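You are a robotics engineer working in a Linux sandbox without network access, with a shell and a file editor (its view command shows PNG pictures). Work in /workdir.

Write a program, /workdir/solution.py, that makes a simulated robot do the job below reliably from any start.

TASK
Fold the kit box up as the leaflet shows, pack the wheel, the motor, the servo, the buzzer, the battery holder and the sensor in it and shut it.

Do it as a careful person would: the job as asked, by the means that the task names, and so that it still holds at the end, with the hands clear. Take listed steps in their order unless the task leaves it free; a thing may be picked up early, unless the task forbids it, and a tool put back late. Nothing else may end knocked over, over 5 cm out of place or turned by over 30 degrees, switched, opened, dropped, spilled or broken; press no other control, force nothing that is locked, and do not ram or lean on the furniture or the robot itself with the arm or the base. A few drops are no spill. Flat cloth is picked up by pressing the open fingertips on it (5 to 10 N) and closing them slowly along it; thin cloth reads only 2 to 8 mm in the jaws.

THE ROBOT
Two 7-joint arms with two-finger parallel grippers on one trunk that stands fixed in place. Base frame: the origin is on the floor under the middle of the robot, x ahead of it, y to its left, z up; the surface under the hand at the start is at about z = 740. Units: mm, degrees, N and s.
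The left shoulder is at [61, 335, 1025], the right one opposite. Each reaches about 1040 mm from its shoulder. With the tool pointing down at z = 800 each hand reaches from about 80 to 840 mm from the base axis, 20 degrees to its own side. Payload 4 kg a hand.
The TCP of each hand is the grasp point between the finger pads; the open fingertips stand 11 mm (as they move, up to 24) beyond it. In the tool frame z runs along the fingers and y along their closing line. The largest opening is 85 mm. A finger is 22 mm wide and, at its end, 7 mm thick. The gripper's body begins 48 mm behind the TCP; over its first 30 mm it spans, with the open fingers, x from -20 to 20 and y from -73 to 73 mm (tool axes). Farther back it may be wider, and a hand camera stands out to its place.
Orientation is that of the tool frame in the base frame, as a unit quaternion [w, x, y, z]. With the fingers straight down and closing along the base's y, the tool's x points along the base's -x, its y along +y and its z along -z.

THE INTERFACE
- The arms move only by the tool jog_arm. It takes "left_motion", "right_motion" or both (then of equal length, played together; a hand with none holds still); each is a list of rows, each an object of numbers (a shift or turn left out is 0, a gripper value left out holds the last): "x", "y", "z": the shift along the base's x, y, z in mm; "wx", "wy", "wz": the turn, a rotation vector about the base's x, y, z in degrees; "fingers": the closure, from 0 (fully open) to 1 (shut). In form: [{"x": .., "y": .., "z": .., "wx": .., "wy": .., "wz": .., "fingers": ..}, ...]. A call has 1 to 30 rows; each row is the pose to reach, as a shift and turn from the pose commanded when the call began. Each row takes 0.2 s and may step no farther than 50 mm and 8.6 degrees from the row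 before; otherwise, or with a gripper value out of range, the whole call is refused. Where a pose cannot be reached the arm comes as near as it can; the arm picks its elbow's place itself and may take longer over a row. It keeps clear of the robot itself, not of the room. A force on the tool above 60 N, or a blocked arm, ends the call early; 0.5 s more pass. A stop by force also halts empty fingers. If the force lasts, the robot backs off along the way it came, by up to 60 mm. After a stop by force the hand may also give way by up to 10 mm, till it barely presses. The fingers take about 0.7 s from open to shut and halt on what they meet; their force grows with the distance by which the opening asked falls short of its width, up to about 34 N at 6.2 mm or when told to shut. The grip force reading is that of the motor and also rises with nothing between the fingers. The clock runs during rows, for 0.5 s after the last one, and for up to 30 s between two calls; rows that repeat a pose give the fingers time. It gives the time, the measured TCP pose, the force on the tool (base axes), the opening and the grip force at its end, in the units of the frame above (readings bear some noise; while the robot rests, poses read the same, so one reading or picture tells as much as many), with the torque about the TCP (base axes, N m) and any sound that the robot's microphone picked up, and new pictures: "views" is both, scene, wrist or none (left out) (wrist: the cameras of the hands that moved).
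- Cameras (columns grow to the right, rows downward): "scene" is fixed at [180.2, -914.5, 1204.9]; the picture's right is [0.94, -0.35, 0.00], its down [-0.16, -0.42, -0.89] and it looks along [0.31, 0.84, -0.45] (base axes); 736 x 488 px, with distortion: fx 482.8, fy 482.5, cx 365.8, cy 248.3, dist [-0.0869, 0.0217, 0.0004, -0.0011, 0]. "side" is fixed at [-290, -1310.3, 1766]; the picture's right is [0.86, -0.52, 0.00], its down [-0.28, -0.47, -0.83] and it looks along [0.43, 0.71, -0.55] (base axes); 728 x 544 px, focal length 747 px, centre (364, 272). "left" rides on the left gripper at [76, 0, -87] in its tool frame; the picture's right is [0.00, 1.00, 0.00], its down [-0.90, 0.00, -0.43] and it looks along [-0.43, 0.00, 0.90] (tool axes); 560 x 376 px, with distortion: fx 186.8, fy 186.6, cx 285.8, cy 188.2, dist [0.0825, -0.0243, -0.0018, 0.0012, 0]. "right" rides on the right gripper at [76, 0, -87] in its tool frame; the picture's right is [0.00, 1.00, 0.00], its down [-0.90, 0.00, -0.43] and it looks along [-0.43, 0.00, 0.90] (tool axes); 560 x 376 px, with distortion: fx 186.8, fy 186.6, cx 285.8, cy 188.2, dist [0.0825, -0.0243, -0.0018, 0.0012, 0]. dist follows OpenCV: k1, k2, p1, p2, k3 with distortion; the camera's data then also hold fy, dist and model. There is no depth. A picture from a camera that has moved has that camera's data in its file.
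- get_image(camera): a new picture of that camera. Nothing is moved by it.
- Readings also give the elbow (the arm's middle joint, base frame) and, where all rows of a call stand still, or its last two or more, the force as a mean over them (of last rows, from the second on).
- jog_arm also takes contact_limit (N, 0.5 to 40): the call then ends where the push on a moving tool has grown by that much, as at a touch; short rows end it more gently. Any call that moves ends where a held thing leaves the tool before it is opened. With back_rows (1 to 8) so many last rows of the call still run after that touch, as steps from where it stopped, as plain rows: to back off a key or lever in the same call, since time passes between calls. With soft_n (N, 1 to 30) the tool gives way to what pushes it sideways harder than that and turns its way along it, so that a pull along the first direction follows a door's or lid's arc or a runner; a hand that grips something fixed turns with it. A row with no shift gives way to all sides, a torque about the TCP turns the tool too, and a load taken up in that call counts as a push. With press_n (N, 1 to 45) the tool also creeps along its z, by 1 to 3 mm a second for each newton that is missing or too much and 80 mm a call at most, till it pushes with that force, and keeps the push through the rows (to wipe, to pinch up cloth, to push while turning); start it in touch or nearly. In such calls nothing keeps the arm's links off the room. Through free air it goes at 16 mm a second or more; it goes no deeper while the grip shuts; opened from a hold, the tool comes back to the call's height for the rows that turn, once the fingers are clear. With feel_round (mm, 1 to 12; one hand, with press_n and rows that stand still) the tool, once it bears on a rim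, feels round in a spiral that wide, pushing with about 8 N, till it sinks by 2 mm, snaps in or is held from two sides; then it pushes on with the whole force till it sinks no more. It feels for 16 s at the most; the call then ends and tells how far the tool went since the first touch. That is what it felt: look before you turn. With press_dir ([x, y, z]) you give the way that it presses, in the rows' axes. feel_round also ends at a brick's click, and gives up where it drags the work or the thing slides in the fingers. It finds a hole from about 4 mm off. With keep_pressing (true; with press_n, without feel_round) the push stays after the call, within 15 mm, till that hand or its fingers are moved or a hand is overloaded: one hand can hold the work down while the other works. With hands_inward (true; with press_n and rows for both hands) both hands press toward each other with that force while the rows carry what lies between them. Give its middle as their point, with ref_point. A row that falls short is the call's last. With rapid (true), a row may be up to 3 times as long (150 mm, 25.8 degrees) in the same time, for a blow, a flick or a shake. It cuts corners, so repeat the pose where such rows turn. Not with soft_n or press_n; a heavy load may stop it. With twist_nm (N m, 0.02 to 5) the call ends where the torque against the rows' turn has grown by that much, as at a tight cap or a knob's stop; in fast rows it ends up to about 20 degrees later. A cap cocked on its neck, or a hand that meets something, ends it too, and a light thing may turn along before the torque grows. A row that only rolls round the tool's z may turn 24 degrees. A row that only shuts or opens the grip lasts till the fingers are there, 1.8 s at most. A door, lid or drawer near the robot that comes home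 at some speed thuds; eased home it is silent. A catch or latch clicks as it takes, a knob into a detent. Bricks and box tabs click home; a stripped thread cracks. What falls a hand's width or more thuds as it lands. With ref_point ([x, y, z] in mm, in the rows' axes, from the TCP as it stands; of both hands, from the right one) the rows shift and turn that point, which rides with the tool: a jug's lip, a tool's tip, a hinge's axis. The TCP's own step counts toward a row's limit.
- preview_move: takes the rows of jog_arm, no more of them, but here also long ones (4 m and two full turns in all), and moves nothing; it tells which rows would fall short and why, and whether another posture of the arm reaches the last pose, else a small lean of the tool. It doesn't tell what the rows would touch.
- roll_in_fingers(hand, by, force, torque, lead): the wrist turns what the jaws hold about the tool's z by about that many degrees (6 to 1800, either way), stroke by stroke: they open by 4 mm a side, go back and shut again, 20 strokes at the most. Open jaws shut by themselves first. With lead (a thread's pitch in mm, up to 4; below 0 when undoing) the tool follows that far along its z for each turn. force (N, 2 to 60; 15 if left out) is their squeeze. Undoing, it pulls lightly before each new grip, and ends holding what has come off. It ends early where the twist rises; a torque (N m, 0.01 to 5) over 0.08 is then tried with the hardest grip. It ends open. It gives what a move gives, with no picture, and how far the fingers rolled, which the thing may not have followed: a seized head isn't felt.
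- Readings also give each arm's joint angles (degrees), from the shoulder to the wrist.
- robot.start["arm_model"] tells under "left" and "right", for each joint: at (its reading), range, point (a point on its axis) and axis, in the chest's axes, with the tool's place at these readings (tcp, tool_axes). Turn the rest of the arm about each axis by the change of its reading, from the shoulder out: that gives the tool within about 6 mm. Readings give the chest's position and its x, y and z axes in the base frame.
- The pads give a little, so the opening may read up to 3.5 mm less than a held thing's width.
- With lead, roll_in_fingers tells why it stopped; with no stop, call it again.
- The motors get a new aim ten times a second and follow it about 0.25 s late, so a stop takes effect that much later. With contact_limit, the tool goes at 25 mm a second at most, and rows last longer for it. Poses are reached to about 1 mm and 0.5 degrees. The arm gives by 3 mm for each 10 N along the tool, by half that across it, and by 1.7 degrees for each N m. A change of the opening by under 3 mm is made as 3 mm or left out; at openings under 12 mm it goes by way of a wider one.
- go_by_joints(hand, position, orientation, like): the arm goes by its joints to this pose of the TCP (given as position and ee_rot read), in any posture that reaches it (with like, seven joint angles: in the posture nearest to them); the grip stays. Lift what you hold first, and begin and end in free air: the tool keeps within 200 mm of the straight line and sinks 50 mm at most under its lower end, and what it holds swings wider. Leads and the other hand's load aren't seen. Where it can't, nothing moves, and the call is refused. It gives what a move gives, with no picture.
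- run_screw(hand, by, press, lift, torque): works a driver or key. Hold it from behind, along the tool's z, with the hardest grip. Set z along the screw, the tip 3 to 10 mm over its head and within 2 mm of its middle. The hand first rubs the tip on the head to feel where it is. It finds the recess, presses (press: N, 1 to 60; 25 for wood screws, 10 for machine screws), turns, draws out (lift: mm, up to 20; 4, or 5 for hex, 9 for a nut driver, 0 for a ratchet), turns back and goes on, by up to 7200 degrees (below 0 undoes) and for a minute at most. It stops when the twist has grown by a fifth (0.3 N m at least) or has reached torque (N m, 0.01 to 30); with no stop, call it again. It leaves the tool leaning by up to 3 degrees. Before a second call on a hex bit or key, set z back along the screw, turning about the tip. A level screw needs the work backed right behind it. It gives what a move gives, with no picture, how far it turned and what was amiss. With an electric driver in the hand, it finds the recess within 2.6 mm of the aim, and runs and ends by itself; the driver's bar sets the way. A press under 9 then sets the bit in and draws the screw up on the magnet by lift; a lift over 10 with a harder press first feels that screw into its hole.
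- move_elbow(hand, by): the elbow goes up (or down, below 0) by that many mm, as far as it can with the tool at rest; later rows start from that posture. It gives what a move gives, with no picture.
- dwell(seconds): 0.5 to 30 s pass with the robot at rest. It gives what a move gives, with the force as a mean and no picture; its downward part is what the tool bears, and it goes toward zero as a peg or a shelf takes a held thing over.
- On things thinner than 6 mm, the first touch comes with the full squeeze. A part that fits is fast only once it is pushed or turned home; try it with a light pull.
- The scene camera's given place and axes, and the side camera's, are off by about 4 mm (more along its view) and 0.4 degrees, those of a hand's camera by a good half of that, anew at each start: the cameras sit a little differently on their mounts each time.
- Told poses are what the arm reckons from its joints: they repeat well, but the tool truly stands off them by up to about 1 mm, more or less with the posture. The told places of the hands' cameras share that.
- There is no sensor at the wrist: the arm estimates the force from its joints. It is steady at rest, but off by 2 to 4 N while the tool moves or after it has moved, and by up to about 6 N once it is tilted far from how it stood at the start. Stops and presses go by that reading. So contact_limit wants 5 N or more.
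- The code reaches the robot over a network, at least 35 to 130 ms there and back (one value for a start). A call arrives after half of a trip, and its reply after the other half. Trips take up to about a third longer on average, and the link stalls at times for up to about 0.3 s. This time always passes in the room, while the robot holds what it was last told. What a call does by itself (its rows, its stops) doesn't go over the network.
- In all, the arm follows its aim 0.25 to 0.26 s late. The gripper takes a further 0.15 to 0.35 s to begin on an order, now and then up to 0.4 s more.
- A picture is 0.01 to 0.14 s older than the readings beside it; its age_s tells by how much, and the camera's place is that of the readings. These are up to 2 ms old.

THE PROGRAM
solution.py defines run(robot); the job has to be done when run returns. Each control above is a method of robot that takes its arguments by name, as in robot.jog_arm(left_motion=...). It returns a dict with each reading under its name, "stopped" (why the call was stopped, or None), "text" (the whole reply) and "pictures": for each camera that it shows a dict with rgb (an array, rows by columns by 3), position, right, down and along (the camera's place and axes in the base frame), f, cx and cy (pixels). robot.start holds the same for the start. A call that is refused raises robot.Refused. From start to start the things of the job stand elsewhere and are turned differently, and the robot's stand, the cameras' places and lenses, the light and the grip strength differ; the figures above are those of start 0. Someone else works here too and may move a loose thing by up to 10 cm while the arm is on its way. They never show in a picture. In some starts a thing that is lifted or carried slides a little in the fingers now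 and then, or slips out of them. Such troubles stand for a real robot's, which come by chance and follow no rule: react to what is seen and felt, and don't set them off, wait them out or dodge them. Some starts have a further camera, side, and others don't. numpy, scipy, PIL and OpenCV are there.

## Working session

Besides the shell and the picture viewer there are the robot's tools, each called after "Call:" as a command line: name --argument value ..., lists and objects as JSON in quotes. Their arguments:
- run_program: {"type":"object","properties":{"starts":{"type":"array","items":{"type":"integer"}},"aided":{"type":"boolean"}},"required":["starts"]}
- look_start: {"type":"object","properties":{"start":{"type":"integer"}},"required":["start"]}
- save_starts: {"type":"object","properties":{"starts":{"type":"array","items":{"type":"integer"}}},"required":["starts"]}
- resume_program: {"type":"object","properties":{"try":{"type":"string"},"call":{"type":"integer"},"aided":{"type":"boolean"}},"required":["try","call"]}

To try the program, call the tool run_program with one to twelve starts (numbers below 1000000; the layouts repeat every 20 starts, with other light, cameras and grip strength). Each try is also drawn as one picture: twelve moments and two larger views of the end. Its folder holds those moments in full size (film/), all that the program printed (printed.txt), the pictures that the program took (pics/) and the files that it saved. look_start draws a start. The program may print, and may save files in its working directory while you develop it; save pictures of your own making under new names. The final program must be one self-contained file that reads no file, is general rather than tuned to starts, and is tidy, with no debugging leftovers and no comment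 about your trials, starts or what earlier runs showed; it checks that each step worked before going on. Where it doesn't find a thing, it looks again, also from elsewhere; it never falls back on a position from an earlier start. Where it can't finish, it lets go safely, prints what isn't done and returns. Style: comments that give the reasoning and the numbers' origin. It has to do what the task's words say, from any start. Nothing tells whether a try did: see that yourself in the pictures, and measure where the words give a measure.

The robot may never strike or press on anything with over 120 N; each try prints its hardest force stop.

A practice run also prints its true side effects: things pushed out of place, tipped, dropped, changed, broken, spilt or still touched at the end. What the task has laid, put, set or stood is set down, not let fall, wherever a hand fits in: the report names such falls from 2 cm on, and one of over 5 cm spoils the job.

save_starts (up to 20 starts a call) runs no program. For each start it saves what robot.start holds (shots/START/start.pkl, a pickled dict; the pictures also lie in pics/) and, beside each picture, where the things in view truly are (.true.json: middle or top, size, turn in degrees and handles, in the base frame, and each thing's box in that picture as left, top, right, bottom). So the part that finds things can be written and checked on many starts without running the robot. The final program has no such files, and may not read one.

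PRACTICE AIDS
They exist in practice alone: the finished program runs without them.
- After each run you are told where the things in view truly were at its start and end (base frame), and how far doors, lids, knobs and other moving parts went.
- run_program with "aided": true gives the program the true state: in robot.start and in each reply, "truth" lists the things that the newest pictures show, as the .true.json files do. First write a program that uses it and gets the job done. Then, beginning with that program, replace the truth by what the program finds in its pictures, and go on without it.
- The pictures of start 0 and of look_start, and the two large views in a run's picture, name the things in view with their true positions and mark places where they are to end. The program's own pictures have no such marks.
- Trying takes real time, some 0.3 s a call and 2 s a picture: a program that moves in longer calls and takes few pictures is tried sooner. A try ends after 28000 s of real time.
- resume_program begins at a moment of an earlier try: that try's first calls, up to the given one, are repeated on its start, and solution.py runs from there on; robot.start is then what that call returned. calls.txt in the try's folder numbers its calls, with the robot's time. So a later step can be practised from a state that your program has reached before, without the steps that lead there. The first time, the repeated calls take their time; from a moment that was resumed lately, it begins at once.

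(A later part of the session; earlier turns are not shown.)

```bash
cd /workdir && sed -n 331,600p src/f_fold.py; cat src/f_pack.py
```

```text
            inner = front + bend
            return Pose(on_front(front, inner, inner, 20.7 + way), down(0, inner - 90), gap)
        self.hold_floor("right", -50, 35)
        self.travel("left", grip(50, 0, 42, 90))
        self.move("left", grip(50, 0, 42))
        self.move("left", grip(50, 0, 0))
        self.move("left", *(grip(front, bend, 0) for front, bend in (
            (48, 15), (45, 30), (40, 50), (30, 75), (20, 95), (15, 108))), step=10, twist=4)
        self.arms.wait(SET_TIME)
        self.move("left", grip(25, 60, 0), step=10, twist=4)
        self.move("left", grip(25, 60, 34))
        self.move("left", grip(25, 60, 34, 80))

    def roll_front(self):
        """Pushes the wall upright, rolls the inner wall over the ears and pinches it home."""
        def push(front, bend, way, tilt, top, into):
            # The finger's back thickens from 7 to 13 mm; its most forward corner does the pushing.
            inner, y = front + bend, forward(180 - tilt)
            corners = (0 * y, 7 * y, 13 * y - 6 * np.cross(EX, y))
            lead = max(-corner @ forward(inner - 90) for corner in corners)
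            return on_front(front, front + top, inner, way, HALF + lead - into)

        def leaning(point):
            return jaws(point - 50 * forward(135), point)

        def pinch(gap, z):
            return jaws(vec(0, 93, z), vec(0, 93 - gap, z))
        self.hold_floor("right", -50, 35)
        self.move("left", leaning(vec(0, 190, 130)), leaning(vec(0, 185, 60)))
        self.move("left", *(leaning(push(front, bend, 35, 45, bend - 6, 1)) for front, bend in (
            (30, 64), (45, 68), (60, 74), (72, 82), (80, 90))), step=8)
        self.move("left", *(jaws(vec(0, 93.5, z), push(90, bend, 36, 0, 90, 2)) for bend, z in (
            (100, 36), (112, 30), (125, 30), (140, 30))), twist=4)
        self.move("left", pinch(30, 25), pinch(30, 25), step=4)
        for gap, z in ((40, 10), (40, 5), (24, 5), (18, 5)):
            self.move("left", *[pinch(gap, z)] * 3)
        self.move("left", *[pinch(10, 5).opened(0)] * 6)
        # Wall, ear and inner wall are 9 mm of card; more means that something is caught.
        rolled = self.arms.gap("left") < 12
        self.move("left", pinch(10, 5).opened(34))
        self.move("left", pinch(10, 75).opened(34))
        if rolled:
            self.press_tabs_home()

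    def press_tabs_home(self):
        """Presses on the wall's top, in the middle and else over each tab, till both have clicked."""
        for x in (0, -45, 45):
            if self.arms.clicks < 2:
                self.move("left", tips(vec(x, 86, 75), down(0)))
                self.move("left", *[tips(vec(x, 86, z), down(0))
                                    for z in (56, 53, 50, 47, 44) for _ in range(5)])
                self.move("left", tips(vec(x, 86, 75), down(0)))

    def front_locked(self):
        self.arms.lift("left", 40)
        if self.arms.clicks >= 2:
            # The roll draws the sides square by their ears.
            self.expect({hinge: 90 for s in (-1, 1) for hinge in family(("side", s))})
        return (self.folded([self.view_from("left", 0, 150, 170, 0)],
                            {"front": 90, "top": 90, "inner": 90}, 15) and self.arms.clicks >= 2)

    # ---- steps 7 and 8: back wall, wings and flap

    def raise_back(self):
        """Stands the back wall up and creases the lid's hinge by bending it over the box."""
        rake = Rake(vec(0, 0, 0), -EY, EX)

        def at_end(angle, lean, below, beyond):
            end = vec(0, -91.5, HALF) + 269 * outward(angle)
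            _, y, z = end - below * inward(-lean) - beyond * outward(-lean)
            return rake.at(-y, z, lean)

        def on_back(lid, way, lean):
            _, y, z = on_lid(90, lid, way, -HALF)
            return rake.at(-y, z, lean)
        self.hold_front(35, 30)
        self.look([self.view_from("right", 0, -220, 170, 90)])
        self.travel("right", rake.at(368, 110))
        self.get_under("right", rake, 361, 5, 12)
        self.move("right", *(at_end(*row) for row in (
            (3, 5, 10, 4), (6, 15, 11, 3), (10, 25, 13, 2), (20, 25, 15, 1), (35, 25, 18, 0),
            (50, 20, 20, 0), (65, 15, 22, 0), (80, 10, 22, 0))), step=12)
        over = [on_back(*row) for row in ((0, 190, 10), (15, 185, 20), (30, 165, 28),
                                          (45, 140, 28), (58, 125, 25))]
        self.move("right", *over, step=15)
        self.arms.wait(SET_TIME)
        self.move("right", *over[-2::-1], *(at_end(angle, 10, 22, 0) for angle in (80, 70, 60)),
                  at_end(60, 10, -40, -30), step=35)
        self.arms.lift("right", 50)

    def lid_stands(self):
        return self.folded([self.view_from("right", 0, -210, 300, 90)], {"back": 44, "lid": 27}, 20)

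    def fold_wing(self, s):
        self.hold_floor("left", 20, -10)
        if self.box["wing", s] < 45:
            self.turn_wing(s)
            self.look([self.overview("right")], ("wing", s))
        self.pinch_wing(s)

    def wing_frame(self, s):
        """A wing's hinge at the lid's foot, with the ways outward, inward and up the lid."""
        back, lid = self.box["back"], self.box["lid"]
        return on_lid(back, lid, 0) + s * 92 * EX, s * EX, inward(back + lid), outward(back + lid)

    def turn_wing(self, s, peak=125):
        """Grips a wing from above and turns it in, as far as the hand clears the lid."""
        foot, out, inside, up = self.wing_frame(s)
        tilt = 0 if s > 0 else 8

        def grip(angle, gap, way=0):
            radial = cos(angle) * out + sin(angle) * inside
            z = -(cos(tilt) * up + sin(tilt) * radial)
            x = s * (cos(tilt) * radial - sin(tilt) * up)
            return Pose(foot + 29 * radial + (131 + way) * up - tip_depth(0) * z,
                        axes_from(np.cross(z, x), z), gap)
        self.travel("right", grip(0, OPEN, 90))
        self.move("right", grip(0, OPEN))
        self.move("right", grip(0, 0))
        self.move("right", *(grip(angle, 0) for angle in np.linspace(0, peak, 6)), step=15)
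        self.arms.wait(SET_TIME)
        rest = rest_angle(peak)
        self.move("right", grip(100, 0), grip(rest, 0))
        self.move("right", grip(rest, 25))
        self.move("right", grip(rest, 25, 100))
        self.expect({("wing", s): 70})

    def pinch_wing(self, s, peak=160):
        """Squeezes a wing against the lid, so that it rests square and will enter the box."""
        foot, out, inside, up = self.wing_frame(s)

        def astride(p, q, clear, way=131):
            # The farther in the fingers are, the more they lean, to keep the palm off the flap.
            lean = np.interp(p, [-35, 26], [26, 10])
            z, x = -(cos(lean) * up + sin(lean) * out), cos(lean) * out - sin(lean) * up
            gap = q + HALF + clear
            return tips(foot + p * out + (q - gap / 2) * inside + way * up,
                        axes_from(np.cross(z, -x), z), gap, x=PAD)

        def squeezed(angle):
            return astride(36 * cos(angle) + HALF * sin(angle), 36 * sin(angle) - HALF * cos(angle), 0)
        self.travel("right", astride(28, 28, 12, 225))
        self.move("right", astride(28, 28, 12))
        for pose in (astride(5, 28, 10), astride(-8, 28, 2), squeezed(128), squeezed(145),
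                     squeezed(peak)):
            self.move("right", pose, step=10)
        self.arms.wait(SET_TIME)
        self.move("right", squeezed(128), astride(-5, 32, 5), astride(22, 32, 12),
                  astride(22, 32, 12, 230), step=20)

    def turn_flap(self):
        """Grips the flap and bends it in, lowering the lid so that the hand stays upright."""
        def grip(back, lid, flap, gap, way=0):
            angle = back + lid + flap
            return Pose(on_lid(back, lid, LID) + (42 + way) * outward(angle),
                        down(0, 90 - angle), gap)
        self.hold_floor("left", 20, -10)
        now = self.box["back"], self.box["lid"], max(self.box["flap"], 0)
        self.travel("right", grip(*now, OPEN, 60))
        self.move("right", grip(*now, OPEN, -5))
        self.move("right", grip(*now, 0))
        self.move("right", grip(35, 28, 30, 0), grip(22, 26, 70, 0), grip(10, 22, 106, 0),
                  step=20, twist=6)
        self.arms.wait(SET_TIME)
        self.move("right", grip(25, 26, 80, 0), grip(44, 28, 60, 0), step=20, twist=5)
        self.arms.wait(2)
        self.move("right", grip(30, 28, 60, 0))
        self.move("right", grip(30, 28, 60, 51))
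        self.move("right", grip(30, 28, 60, 51, 70))
        self.expect({"back": 16, "lid": 25})

    # ---- step 9: the lid

    def behind_lid(self, z):
        return tips(vec(0, -360, z), axes_from(-inward(60), -outward(60)), y=-13)

    def shut_lid(self):
        def finger(point, slope, gap=0.0, corner=(0, 0)):
            """The leading finger's corner (out from its pad, back from its tip) at a point."""
            axes = axes_from(-inward(slope), -outward(slope))
            return tips(point, axes, gap, y=-gap / 2 - corner[0]).backed(-corner[1])

        def under_edge(angle, slope, deep):
            return finger(vec(0, -91.5, HALF) + 220 * outward(angle), slope, 0, (13, deep))

        def push(back, lid, way, slope, gap=0.0):
            meet = back + lid - slope
            corner = max(((0, 0), (7, 0), (13, 6)), key=lambda c: c[0] * cos(meet) - c[1] * sin(meet))
            return finger(on_lid(back, lid, way, -HALF), slope, gap, corner)

        def astride(lid, way=60):
            return jaws(on_lid(90, lid, way, -HALF), vec(0, -94.5, 44))

        def tuck(y, z):
            return tips(vec(0, y, z), down(90, -48), OPEN, x=-PAD)
        self.travel("right", self.behind_lid(240))
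        self.hold_front(48, 25)
        self.move("right", self.behind_lid(30), under_edge(10, 60, 15))
        self.move("right", *(under_edge(angle, slope, 18) for angle, slope in (
            (25, 60), (40, 60), (55, 60), (70, 58), (85, 55))),
            push(60, 38, 120, 52), push(62, 36, 45, 50), step=20)
        for row in ((75, 32, 45, 52), (90, 30, 45, 58), (90, 42, 50, 62), (90, 50, 55, 66, 40),
                    (90, 62, 60, 68, 80)):
            self.move("right", push(*row), step=10)
        self.move("right", astride(66), step=10)
        self.arms.let_go("left", 0)
        self.move("left", tuck(125, 80), tuck(125, 105))
        self.move("right", astride(72))
        self.move("left", tuck(100, 103), tuck(73, 92), step=6)
        for y, z, lid in ((79, 75, 81), (80, 74, 85)):
            self.arms.move({"left": [tuck(y, z).on(self.box)], "right": [astride(lid).on(self.box)]},
                           step=3)
        self.move("left", tuck(115, 95))
        self.move("right", astride(88, 66), step=3)
        self.press_lid()
        self.move("right", astride(88, 66).shifted(vec(0, -4, 6)),
                  astride(88, 66).shifted(vec(0, -30, 80)))

    def press_lid(self):
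        def on_top(z):
            return tips(vec(0, 72, z), down(90, -25), OPEN, x=PAD)
        self.move("left", on_top(100), on_top(66))
        self.move("left", *[on_top(z) for z in (60, 56, 54) for _ in range(3)])
        self.move("left", on_top(130))


    def is_shut(self):
        views = [self.view_from("left", 0, 110, 170, 90), self.view_from("right", 0, -150, 170, 90)]
        return self.folded(views, {"back": 88, "lid": 92, "flap": 87}, 8)


# ---------------------------------------------------------------------------- packing

# The folded walls, seen from above.
WALLS = [block(-98, -95, -90, 93), block(95, 98, -90, 93), block(-98, 98, 84, 93),
         block(-98, 98, -93, -87)]
# Places in front of the left arm to look for parts from, each with the camera's azimuth.
LOOKOUTS = [(515, 260, 0), (455, 60, 0), (600, 280, -90), (370, 280, -90), (455, -120, 0)]
WAYS = disc(1, step=5).T


def clearance(shapes, places, obstacles):
    """How far convex shapes, set at each place, keep from convex obstacles; below 0 they overlap."""
    room, reach = np.full(places.shape[:-1], np.inf), places @ WAYS
    for shape in shapes:
        for obstacle in obstacles:
            gaps = (obstacle @ WAYS).min(0) - (shape @ WAYS).max(0) - reach
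            room = np.minimum(room, gaps.max(-1))
    return room


def finger_room(gap, yaw, places, others):
    """A finger is 13 mm thick at the parts' height, and 31 mm at the walls' top."""
    def prints(thickness):
        return [turned(block(-PAD, PAD, s * gap / 2, s * (gap / 2 + thickness)), yaw)
                for s in (-1, 1)]
    return np.minimum(clearance(prints(13), places, others), clearance(prints(31), places, WALLS))


class Packer(Folder):
    """Packs the parts with the left hand, on whose side they lie."""

    def __init__(self, robot):
        super().__init__(robot)
        self.seen = {}  # each part's newest sighting
        self.felt = {}  # where the hand has felt parts come to rest on the box's floor

    def view_of(self, place, azimuth, height):
        """A picture with the place in its middle: the camera looks back at the tool's axis."""
        self.arms.travel("left", tips(vec(*place, TABLE + height), down(azimuth), OPEN))
        return self.arms.view("left")

    def spot(self, part, view, middle, reach):
        """Notes where a part lies, or forgets its place if it isn't to be seen."""
        self.seen[part] = spot_part(part, view, self.mounts["left"], middle, reach, self.box)
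        if self.seen[part].merit < 0:
            del self.seen[part]

    def look_in_box(self, parts):
        view = self.view_of(self.box.placed(0, -35), 90, 150)
        self.look([view])
        for part in parts:
            self.spot(part, view, self.box.placed(0, 0), 100)

    def search(self, part):
        """Looks from one place after another till the part is seen, noting others on the way."""
        for x, y, azimuth in LOOKOUTS:
            if part not in self.seen:
                view = self.view_of(vec(x, y), azimuth, 220)
                for other in [other for other in PARTS if other not in self.seen]:
                    self.spot(other, view, vec(x, y), 280)
        if part not in self.seen:
            if part not in self.felt:
                raise GiveUp(f"the {part.name} isn't to be seen")
            self.seen[part] = self.felt[part]

    def neighbours(self, part):
        """The other parts' outlines in the box frame."""
        return [self.box.local(seen.outline) for other, seen in self.seen.items() if other is not part]

    def grip_room(self, part, grip):
        seen = self.seen[part]
        return finger_room(part.grips[grip] + 16, seen.yaw + grip - self.box["yaw"],
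                           self.box.local(seen.place), self.neighbours(part))

    def free_place(self, part, grip):
        """The place nearest a part's slot with room for it and the fingers, and the hand's turn."""
        places, others = np.mgrid[-70:71, -64:61].reshape(2, -1).T, self.neighbours(part)
        later = [vec(*other.slot[:2]) + turned(other.outline, other.slot[2])
                 for other in PARTS[PARTS.index(part) + 1:]]
        choices = []
        for yaw in (0, 90):
            body = [turned(part.outline, yaw - grip)]
            # The lid's wings and flap need 9 mm along the walls.
            room = np.min([finger_room(part.grips[grip] + 8, yaw, places, others),
                           clearance(body, places, others), clearance(body, places, WALLS) - 9], 0)
            # A part is seen and set down to about 2 mm; less room than that costs dear.
            cost = (np.linalg.norm(places - part.slot[:2], axis=1) + 10 * np.maximum(2 - room, 0)
                    + 3 * np.maximum(2 - clearance(body, places, later), 0))
            choices.append((cost.min(), *places[cost.argmin()], yaw))
        return min(choices)[1:]

    def hand_poses(self, part, grip):
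        """The poses to take a part and to set it down in, as upright as the arm allows."""
        seen, width = self.seen[part], part.grips[grip]
        x, y, yaw = self.free_place(part, grip)

        def pose(place, ground, azimuth, lean, roll):
            # The fingertips stay 2.5 mm off the ground, however the tool leans.
            z = TABLE + ground[0] + 2.5 + PAD * abs(sin(lean)) + width / 2 * abs(sin(roll))
            return tips(vec(*place, z), down(azimuth) @ turn(EY, lean) @ turn(EX, roll), width)

        def rating(pair):
            (a, room_a), (b, room_b) = map(self.arms.kinematics["left"].posture, pair)
            # The wrist can't pass its end, so the turn on the way has to be the short one.
            return min(room_a, room_b, 15) - 0.02 * abs(a[6] - b[6]) - 100 * (abs(a[6] - b[6]) > 150)

        def preference(pair):
            # The room's wall may stand as near as y = 480: the camera is best kept away from it.
            camera = pair[0].position + 76 * pair[0].axes[:, 0]
            return rating(pair) - 0.3 * max(camera[1] - 420, 0)
        for lean, roll in ((0, 0), (8, 0), (-8, 0), (0, 6), (0, -6),
                           (16, 0), (-16, 0), (0, 12), (0, -12)):
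            best = max(((pose(seen.place, seen.ground, seen.yaw + grip + first, lean, roll),
                         pose(self.box.placed(x, y), FLOOR, self.box["yaw"] + yaw + second, lean, 0))
                        for first in (0, 180) for second in (0, 180)), key=preference)
            if rating(best) > 0:
                return best
        raise GiveUp(f"the {part.name} is out of reach")

    def pick_up(self, part, balked):
        """Returns the pose to set the part down in, or None if it isn't in the fingers.

        `balked` lists the places and grips that have failed, so that another grip is tried there.
        """
        def best_grip():
            place = self.seen[part].place
            return max(part.grips, key=lambda grip: min(self.grip_room(part, grip), 3) - 8 * sum(
                grip == old and np.linalg.norm(place - there) < 8 for there, old in balked))
        arms, before = self.arms, self.seen[part]
        take, _ = self.hand_poses(part, best_grip())
        above = 75 if (abs(self.box.local(before.place)) < 170).all() else 55
        arms.travel("left", take.opened(OPEN).raised(above))
        # It may have been moved meanwhile, and from here it is seen much better.
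        self.spot(part, arms.view("left"), before.place, 120)
        if part not in self.seen or np.linalg.norm(self.seen[part].place - before.place) > 20:
            return None
        grip = best_grip()
        take, put = self.hand_poses(part, grip)
        wide = take.opened(min(take.gap + np.clip(16 + self.grip_room(part, grip), 10, 20), OPEN))
        arms.travel("left", wide.raised(above - 15))
        short = arms.feel_down("left", wide, 8)
        # The board's edge may stop a finger up to 9 mm short; anything higher is a part or a wall.
        if short < 10:
            take = take.raised(short + 5 if short > 2 else 0).opened(0)
            arms.move({"left": [take]})
            arms.move({"left": [take.raised(35)]}, step=12)
            if arms.holds_part("left"):
                return put
        arms.move({"left": [wide.raised(above)]})
        balked.append((self.seen[part].place, grip))
        return None

    def put_in(self, part, put):
        """Carries a part low up to the box, lifts it over the wall and sets it down."""
        arms, put, start = self.arms, put.opened(0), self.arms.aim["left"]
        here = self.box.local(start.position[:2])
        # At 155 mm from the box's middle, the hand may turn without touching the walls.
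        before = start if abs(here).max() < 155 else Pose(
            vec(*self.box.placed(*here * 155 / abs(here).max()), start.position[2]), put.axes, 0)
        over = put.raised(68)
        path = [before, before.raised(over.position[2] - before.position[2]), over]
        for pose in path:
            arms.move({"left": [pose]}, step=30)
            if not arms.holds_part("left"):
                return
        if arms.feel_down("left", put.raised(-4), 6) > 30:
            # Higher than any part: the box isn't where it was.  The part goes back meanwhile.
            arms.move({"left": path[::-1] + [start]}, step=30)
            arms.feel_down("left", start.raised(-45), 6)
        elif arms.holds_part("left"):
            yaw = self.seen[part].yaw + to_rotvec(put.axes @ start.axes.T)[2]
            self.felt[part] = Sighting(part, 1, put.position[:2], yaw, FLOOR)
        free = arms.aim["left"].opened(arms.gap("left") + 9)
        arms.move({"left": [free]})
        arms.move({"left": [free.raised(20), free.raised(80)]}, step=20)

    def lies_packed(self, part):
        """In the box, and 6 mm or more from its walls."""
        seen = self.seen.get(part)
        return bool(seen and seen.ground is FLOOR
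                    and clearance([self.box.local(seen.outline)], np.zeros(2), WALLS) > 6)

    def strayed(self, part):
        """A part that fell into the box may take up the others' room."""
        off = np.linalg.norm(self.box.local(self.seen[part].place) - part.slot[:2])
        return (part not in self.felt and off > 12
                and max(self.grip_room(part, grip) for grip in part.grips) > 0)

    def pack(self, part):
        """A part that is moved or slips out on the way is sought and taken again."""
        if self.arms.holding:
            self.travel("right", self.behind_lid(240))
            self.release()
        balked = []
        for attempt in range(6):
            self.search(part)
            if self.lies_packed(part) and not (attempt < 4 and self.strayed(part)):
                return
            put = self.pick_up(part, balked)
            if put:
                self.felt.pop(part, None)
                self.put_in(part, put)
                self.arms.lift("left", 60)
                self.look_in_box([part])

    def pack_strays(self):
        """Takes stock of the box, and fetches back what has left it."""
        self.look_in_box(PARTS)
        for part in PARTS:
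            self.pack(part)
```

Call:
run_program --starts '[0,1]' --aided true

```text
start 0: the program crashed; ended at 0 s after 0 calls; force stops 0; side effects: none; picture: runs/060_start0/film.png
truly, at the start (base frame, mm): kit box middle [449.0, -160.0, 741.0], turned 172.0 degrees; wheel middle [654.0, 232.0, 758.0], turned -114.0 degrees; kit box inside top [449.0, -162.0, 743.0], turned 172.0 degrees; motor middle [569.0, 266.0, 760.0], turned -22.0 degrees; servo middle [537.0, 194.0, 759.0], turned -27.0 degrees; buzzer middle [620.0, 155.0, 758.0], turned -29.0 degrees; battery holder middle [481.0, 305.0, 758.0], turned -26.0 degrees; sensor middle [449.0, 231.0, 758.0], turned -21.0 degrees; kit box right front ear middle [343.0, -28.0, 741.0], turned to -0.0 degrees (shut 90.0, open 0.0); kit box front wall middle [465.0, -43.0, 741.0], turned to -0.0 degrees (shut 90.0, open 0.0); kit box wall top middle [469.0, -14.0, 741.0], turned to -0.0 degrees (shut 90.0, open 0.0); goods board middle [545.0, 233.0, 744.0], turned -114.0 degrees; kit box right side middle [327.0, -144.0, 741.0], turned to 0.0 degrees (shut 90.0, open 0.0); kit box inner wall middle [473.0, 16.0, 741.0], turned to -0.0 degrees (shut 90.0, open 0.0); kit box left front ear middle [586.0, -60.0, 741.0], turned to -0.0 degrees (shut 90.0, open 0.0); kit box right back ear middle [311.0, -261.0, 741.0], turned to 0.0 degrees (shut 90.0, open 0.0)
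truly, at the end (base frame, mm): kit box middle [449.0, -160.0, 741.0], turned 172.0 degrees; wheel middle [654.0, 232.0, 758.0], turned -114.0 degrees; kit box inside top [449.0, -162.0, 743.0], turned 172.0 degrees; motor middle [569.0, 266.0, 760.0], turned -22.0 degrees; servo middle [537.0, 194.0, 759.0], turned -27.0 degrees; buzzer middle [620.0, 155.0, 758.0], turned -29.0 degrees; battery holder middle [481.0, 305.0, 758.0], turned -26.0 degrees; sensor middle [449.0, 231.0, 758.0], turned -21.0 degrees; kit box right front ear middle [343.0, -28.0, 741.0], turned to -0.0 degrees (shut 90.0, open 0.0); kit box front wall middle [465.0, -43.0, 741.0], turned to -0.0 degrees (shut 90.0, open 0.0); kit box wall top middle [469.0, -14.0, 741.0], turned to -0.0 degrees (shut 90.0, open 0.0); goods board middle [545.0, 233.0, 744.0], turned -114.0 degrees; kit box right side middle [327.0, -144.0, 741.0], turned to 0.0 degrees (shut 90.0, open 0.0); kit box inner wall middle [473.0, 16.0, 741.0], turned to -0.0 degrees (shut 90.0, open 0.0); kit box left front ear middle [586.0, -60.0, 741.0], turned to -0.0 degrees (shut 90.0, open 0.0); kit box right back ear middle [311.0, -261.0, 741.0], turned to 0.0 degrees (shut 90.0, open 0.0)
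truly, parts that move: kit box right front ear turns from 90 (shut) to 0 (open) degrees: -0 at the start, -0 to -0 on the way, -0 at the end; kit box front wall turns from 90 (shut) to 0 (open) degrees: -0 at the start, -0 to -0 on the way, -0 at the end; kit box wall top turns from 90 (shut) to 0 (open) degrees: -0 at the start, -0 to -0 on the way, -0 at the end; kit box right side turns from 90 (shut) to 0 (open) degrees: 0 at the start, 0 to 0 on the way, 0 at the end; kit box inner wall turns from 90 (shut) to 0 (open) degrees: -0 at the start, -0 to -0 on the way, -0 at the end; kit box left front ear turns from 90 (shut) to 0 (open) degrees: -0 at the start, -0 to -0 on the way, -0 at the end; kit box right back ear turns from 90 (shut) to 0 (open) degrees: 0 at the start, 0 to 0 on the way, 0 at the end
Traceback (most recent call last):
  File "solution.py", line 1773, in run
    spy.step=name; spy.peak=0; spy.elbow=0; spy.verbose=name in VERBOSE; n0=spy.n; log(f'# {name} call {n0} t={spy.t:.0f} real {time.time()-t0:.0f}'); out=f()
                                                                                   ~~~^^^^^^^^^^^^^^^^^^^^^^^^^^^^^^^^^^^^^^^^^^^^^^^^^^^^^^^^^^^^^^^
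  File "solution.py", line 1684, in log
    print(*a,file=LOG)
    ~~~~~^^^^^^^^^^^^^
TypeError: print() got an unexpected keyword argument 'file'

During handling of the above exception, another exception occurred:

Traceback (most recent call last):
  File "solution.py", line 1778, in run
    except Exception: log('FAIL',traceback.format_exc()[-600:])
                      ~~~^^^^^^^^^^^^^^^^^^^^^^^^^^^^^^^^^^^^^^
  File "solution.py", line 1684, in log
    print(*a,file=LOG)
    ~~~~~^^^^^^^^^^^^^
TypeError: print() got an unexpected keyword argument 'file'

start 1: the program crashed; ended at 0 s after 0 calls; force stops 0; side effects: none; picture: runs/060_start1/film.png
truly, at the start (base frame, mm): kit box middle [423.0, -122.0, 741.0], turned 162.0 degrees; wheel middle [346.0, 313.0, 758.0], turned 53.0 degrees; kit box inside top [422.0, -124.0, 743.0], turned 162.0 degrees; motor middle [420.0, 260.0, 760.0], turned 145.0 degrees; servo middle [468.0, 323.0, 759.0], turned 140.0 degrees; buzzer middle [396.0, 381.0, 758.0], turned 138.0 degrees; battery holder middle [498.0, 202.0, 758.0], turned 141.0 degrees; sensor middle [545.0, 266.0, 758.0], turned 146.0 degrees; kit box right front ear middle [341.0, 27.0, 741.0], turned to -0.0 degrees (shut 90.0, open 0.0); kit box right side middle [305.0, -85.0, 741.0], turned to 0.0 degrees (shut 90.0, open 0.0); kit box front wall middle [459.0, -9.0, 741.0], turned to -0.0 degrees (shut 90.0, open 0.0); kit box wall top middle [468.0, 19.0, 741.0], turned to -0.0 degrees (shut 90.0, open 0.0); kit box inner wall middle [476.0, 47.0, 741.0], turned to -0.0 degrees (shut 90.0, open 0.0); kit box right back ear middle [270.0, -197.0, 741.0], turned to 0.0 degrees (shut 90.0, open 0.0); kit box back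 wall middle [387.0, -235.0, 741.0], turned to -0.0 degrees (shut 90.0, open 0.0); kit box left front ear middle [576.0, -47.0, 741.0], turned to -0.0 degrees (shut 90.0, open 0.0)
truly, at the end (base frame, mm): kit box middle [423.0, -122.0, 741.0], turned 162.0 degrees; wheel middle [346.0, 313.0, 758.0], turned 53.0 degrees; kit box inside top [422.0, -124.0, 743.0], turned 162.0 degrees; motor middle [420.0, 260.0, 760.0], turned 145.0 degrees; servo middle [468.0, 323.0, 759.0], turned 140.0 degrees; buzzer middle [396.0, 381.0, 758.0], turned 138.0 degrees; battery holder middle [498.0, 202.0, 758.0], turned 141.0 degrees; sensor middle [545.0, 266.0, 758.0], turned 146.0 degrees; kit box right front ear middle [341.0, 27.0, 741.0], turned to -0.0 degrees (shut 90.0, open 0.0); kit box right side middle [305.0, -85.0, 741.0], turned to 0.0 degrees (shut 90.0, open 0.0); kit box front wall middle [459.0, -9.0, 741.0], turned to -0.0 degrees (shut 90.0, open 0.0); kit box wall top middle [468.0, 19.0, 741.0], turned to -0.0 degrees (shut 90.0, open 0.0); kit box inner wall middle [476.0, 47.0, 741.0], turned to -0.0 degrees (shut 90.0, open 0.0); kit box right back ear middle [270.0, -197.0, 741.0], turned to 0.0 degrees (shut 90.0, open 0.0); kit box back wall middle [387.0, -235.0, 741.0], turned to -0.0 degrees (shut 90.0, open 0.0); kit box left front ear middle [576.0, -47.0, 741.0], turned to -0.0 degrees (shut 90.0, open 0.0)
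truly, parts that move: kit box right front ear turns from 90 (shut) to 0 (open) degrees: -0 at the start, -0 to -0 on the way, -0 at the end; kit box right side turns from 90 (shut) to 0 (open) degrees: 0 at the start, 0 to 0 on the way, 0 at the end; kit box front wall turns from 90 (shut) to 0 (open) degrees: -0 at the start, -0 to -0 on the way, -0 at the end; kit box wall top turns from 90 (shut) to 0 (open) degrees: -0 at the start, -0 to -0 on the way, -0 at the end; kit box inner wall turns from 90 (shut) to 0 (open) degrees: -0 at the start, -0 to -0 on the way, -0 at the end; kit box right back ear turns from 90 (shut) to 0 (open) degrees: 0 at the start, 0 to 0 on the way, 0 at the end; kit box back wall turns from 90 (shut) to 0 (open) degrees: -0 at the start, -0 to -0 on the way, -0 at the end; kit box left front ear turns from 90 (shut) to 0 (open) degrees: -0 at the start, -0 to -0 on the way, -0 at the end
Traceback (most recent call last):
  File "solution.py", line 1773, in run
    spy.step=name; spy.peak=0; spy.elbow=0; spy.verbose=name in VERBOSE; n0=spy.n; log(f'# {name} call {n0} t={spy.t:.0f} real {time.time()-t0:.0f}'); out=f()
                                                                                   ~~~^^^^^^^^^^^^^^^^^^^^^^^^^^^^^^^^^^^^^^^^^^^^^^^^^^^^^^^^^^^^^^^
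  File "solution.py", line 1684, in log
    print(*a,file=LOG)
    ~~~~~^^^^^^^^^^^^^
TypeError: print() got an unexpected keyword argument 'file'

During handling of the above exception, another exception occurred:

Traceback (most recent call last):
  File "solution.py", line 1778, in run
    except Exception: log('FAIL',traceback.format_exc()[-600:])
                      ~~~^^^^^^^^^^^^^^^^^^^^^^^^^^^^^^^^^^^^^^
  File "solution.py", line 1684, in log
    print(*a,file=LOG)
    ~~~~~^^^^^^^^^^^^^
TypeError: print() got an unexpected keyword argument 'file'
```

```bash
cd /workdir && sed -i "s/    print(\*a,file=LOG)/    LOG.write(' '.join(map(str,a))+'\\\\n')/" dev/dbg.py && grep -n "LOG" dev/dbg.py && ./mkd
```

```text
4:LOG=None
6:    global LOG
7:    if LOG is None: LOG=open('log.txt','w',buffering=1)
8:    LOG.write(' '.join(map(str,a))+'\n')
```

Call:
run_program --starts '[0,1]' --aided true

```text
start 0: the program ran to its end; ended at 1193 s after 529 calls; force stops 0; side effects: none; picture: runs/061_start0/film.png
truly, at the start (base frame, mm): kit box middle [449.0, -160.0, 741.0], turned 172.0 degrees; wheel middle [654.0, 232.0, 758.0], turned -114.0 degrees; kit box inside top [449.0, -162.0, 743.0], turned 172.0 degrees; motor middle [569.0, 266.0, 760.0], turned -22.0 degrees; servo middle [537.0, 194.0, 759.0], turned -27.0 degrees; buzzer middle [620.0, 155.0, 758.0], turned -29.0 degrees; battery holder middle [481.0, 305.0, 758.0], turned -26.0 degrees; sensor middle [449.0, 231.0, 758.0], turned -21.0 degrees; kit box right front ear middle [343.0, -28.0, 741.0], turned to -0.0 degrees (shut 90.0, open 0.0); kit box front wall middle [465.0, -43.0, 741.0], turned to -0.0 degrees (shut 90.0, open 0.0); kit box wall top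 middle [469.0, -14.0, 741.0], turned to -0.0 degrees (shut 90.0, open 0.0); goods board middle [545.0, 233.0, 744.0], turned -114.0 degrees; kit box right side middle [327.0, -144.0, 741.0], turned to 0.0 degrees (shut 90.0, open 0.0); kit box inner wall middle [473.0, 16.0, 741.0], turned to -0.0 degrees (shut 90.0, open 0.0); kit box left front ear middle [586.0, -60.0, 741.0], turned to -0.0 degrees (shut 90.0, open 0.0); kit box right back ear middle [311.0, -261.0, 741.0], turned to 0.0 degrees (shut 90.0, open 0.0)
truly, at the end (base frame, mm): kit box middle [454.0, -217.0, 741.0], turned 179.0 degrees; wheel middle [400.0, -241.0, 752.0], turned -144.0 degrees; kit box inside top [454.0, -219.0, 743.0], turned 179.0 degrees; motor middle [459.0, -180.0, 754.0], turned -91.0 degrees; servo middle [507.0, -243.0, 753.0], turned 0.0 degrees; buzzer middle [413.0, -167.0, 752.0], turned -100.0 degrees; battery holder middle [454.0, -265.0, 752.0], turned -91.0 degrees; sensor middle [502.0, -173.0, 752.0], turned -91.0 degrees; kit box lid middle [453.0, -327.0, 867.0], turned to 51.4 degrees (shut 90.0, open 0.0); kit box lid flap middle [453.0, -295.0, 967.0], turned to 36.9 degrees (shut 90.0, open 0.0); kit box left lid wing middle [546.0, -308.0, 866.0], turned to 86.7 degrees (shut 90.0, open 0.0); kit box right lid wing middle [361.0, -305.0, 866.0], turned to 91.2 degrees (shut 90.0, open 0.0); kit box wall top middle [456.0, -129.0, 795.0], turned to 90.1 degrees (shut 90.0, open 0.0); kit box front wall middle [456.0, -125.0, 768.0], turned to 89.5 degrees (shut 90.0, open 0.0); kit box inner wall middle [456.0, -132.0, 768.0], turned to 89.1 degrees (shut 90.0, open 0.0); kit box back wall middle [453.0, -326.0, 762.0], turned to 49.3 degrees (shut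 90.0, open 0.0)
truly, parts that move: kit box right front ear turns from 90 (shut) to 0 (open) degrees: -0 at the start, -27.9 to 148.1 on the way, 89.6 at the end; kit box front wall turns from 90 (shut) to 0 (open) degrees: -0 at the start, -0 to 90.6 on the way, 89.5 at the end; kit box wall top turns from 90 (shut) to 0 (open) degrees: -0 at the start, -0 to 98.4 on the way, 90.1 at the end; kit box right side turns from 90 (shut) to 0 (open) degrees: 0 at the start, 0 to 146.9 on the way, 89.3 at the end; kit box inner wall turns from 90 (shut) to 0 (open) degrees: -0 at the start, -0.4 to 109 on the way, 89.1 at the end; kit box left front ear turns from 90 (shut) to 0 (open) degrees: -0 at the start, -47.4 to 148.4 on the way, 89.6 at the end; kit box right back ear turns from 90 (shut) to 0 (open) degrees: 0 at the start, -27.9 to 147.7 on the way, 89.1 at the end; kit box back wall turns from 90 (shut) to 0 (open) degrees: -0 at the start, -0.8 to 90.5 on the way, 49.3 at the end

start 1: the program ran to its end; ended at 1140 s after 498 calls; force stops 0; side effects: none; picture: runs/061_start1/film.png
truly, at the start (base frame, mm): kit box middle [423.0, -122.0, 741.0], turned 162.0 degrees; wheel middle [346.0, 313.0, 758.0], turned 53.0 degrees; kit box inside top [422.0, -124.0, 743.0], turned 162.0 degrees; motor middle [420.0, 260.0, 760.0], turned 145.0 degrees; servo middle [468.0, 323.0, 759.0], turned 140.0 degrees; buzzer middle [396.0, 381.0, 758.0], turned 138.0 degrees; battery holder middle [498.0, 202.0, 758.0], turned 141.0 degrees; sensor middle [545.0, 266.0, 758.0], turned 146.0 degrees; kit box right front ear middle [341.0, 27.0, 741.0], turned to -0.0 degrees (shut 90.0, open 0.0); kit box right side middle [305.0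, -85.0, 741.0], turned to 0.0 degrees (shut 90.0, open 0.0); kit box front wall middle [459.0, -9.0, 741.0], turned to -0.0 degrees (shut 90.0, open 0.0); kit box wall top middle [468.0, 19.0, 741.0], turned to -0.0 degrees (shut 90.0, open 0.0); kit box inner wall middle [476.0, 47.0, 741.0], turned to -0.0 degrees (shut 90.0, open 0.0); kit box right back ear middle [270.0, -197.0, 741.0], turned to 0.0 degrees (shut 90.0, open 0.0); kit box back wall middle [387.0, -235.0, 741.0], turned to -0.0 degrees (shut 90.0, open 0.0); kit box left front ear middle [576.0, -47.0, 741.0], turned to -0.0 degrees (shut 90.0, open 0.0)
truly, at the end (base frame, mm): kit box middle [458.0, -197.0, 742.0], turned -180.0 degrees; wheel middle [404.0, -221.0, 752.0], turned -36.0 degrees; kit box inside top [458.0, -198.0, 743.0], turned -180.0 degrees; motor middle [462.0, -158.0, 755.0], turned 90.0 degrees; servo middle [511.0, -222.0, 753.0], turned 180.0 degrees; buzzer middle [416.0, -151.0, 752.0], turned 90.0 degrees; sensor middle [506.0, -154.0, 752.0], turned 90.0 degrees; kit box lid flap middle [458.0, -118.0, 816.0], turned to 89.7 degrees (shut 90.0, open 0.0); kit box wall top middle [458.0, -108.0, 794.0], turned to 95.0 degrees (shut 90.0, open 0.0); kit box front wall middle [458.0, -105.0, 768.0], turned to 89.5 degrees (shut 90.0, open 0.0); kit box inner wall middle [458.0, -112.0, 768.0], turned to 84.2 degrees (shut 90.0, open 0.0); kit box lid middle [458.0, -208.0, 816.0], turned to 79.4 degrees (shut 90.0, open 0.0); kit box back wall middle [458.0, -290.0, 768.0], turned to 86.4 degrees (shut 90.0, open 0.0); kit box right front ear middle [391.0, -108.0, 768.0], turned to 89.6 degrees (shut 90.0, open 0.0); kit box left front ear middle [525.0, -108.0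, 768.0], turned to 89.6 degrees (shut 90.0, open 0.0); kit box right back ear middle [391.0, -285.0, 768.0], turned to 89.4 degrees (shut 90.0, open 0.0)
truly, parts that move: kit box right front ear turns from 90 (shut) to 0 (open) degrees: -0 at the start, -27.9 to 147.6 on the way, 89.6 at the end; kit box right side turns from 90 (shut) to 0 (open) degrees: 0 at the start, 0 to 146.8 on the way, 89.4 at the end; kit box front wall turns from 90 (shut) to 0 (open) degrees: -0 at the start, -0 to 90.6 on the way, 89.5 at the end; kit box wall top turns from 90 (shut) to 0 (open) degrees: -0 at the start, -0 to 98.6 on the way, 95 at the end; kit box inner wall turns from 90 (shut) to 0 (open) degrees: -0 at the start, -0.3 to 109.7 on the way, 84.2 at the end; kit box right back ear turns from 90 (shut) to 0 (open) degrees: 0 at the start, -27.9 to 147.9 on the way, 89.4 at the end; kit box back wall turns from 90 (shut) to 0 (open) degrees: -0 at the start, -0.6 to 90.5 on the way, 86.4 at the end; kit box left front ear turns from 90 (shut) to 0 (open) degrees: -0 at the start, -50.3 to 147.9 on the way, 89.6 at the end
```

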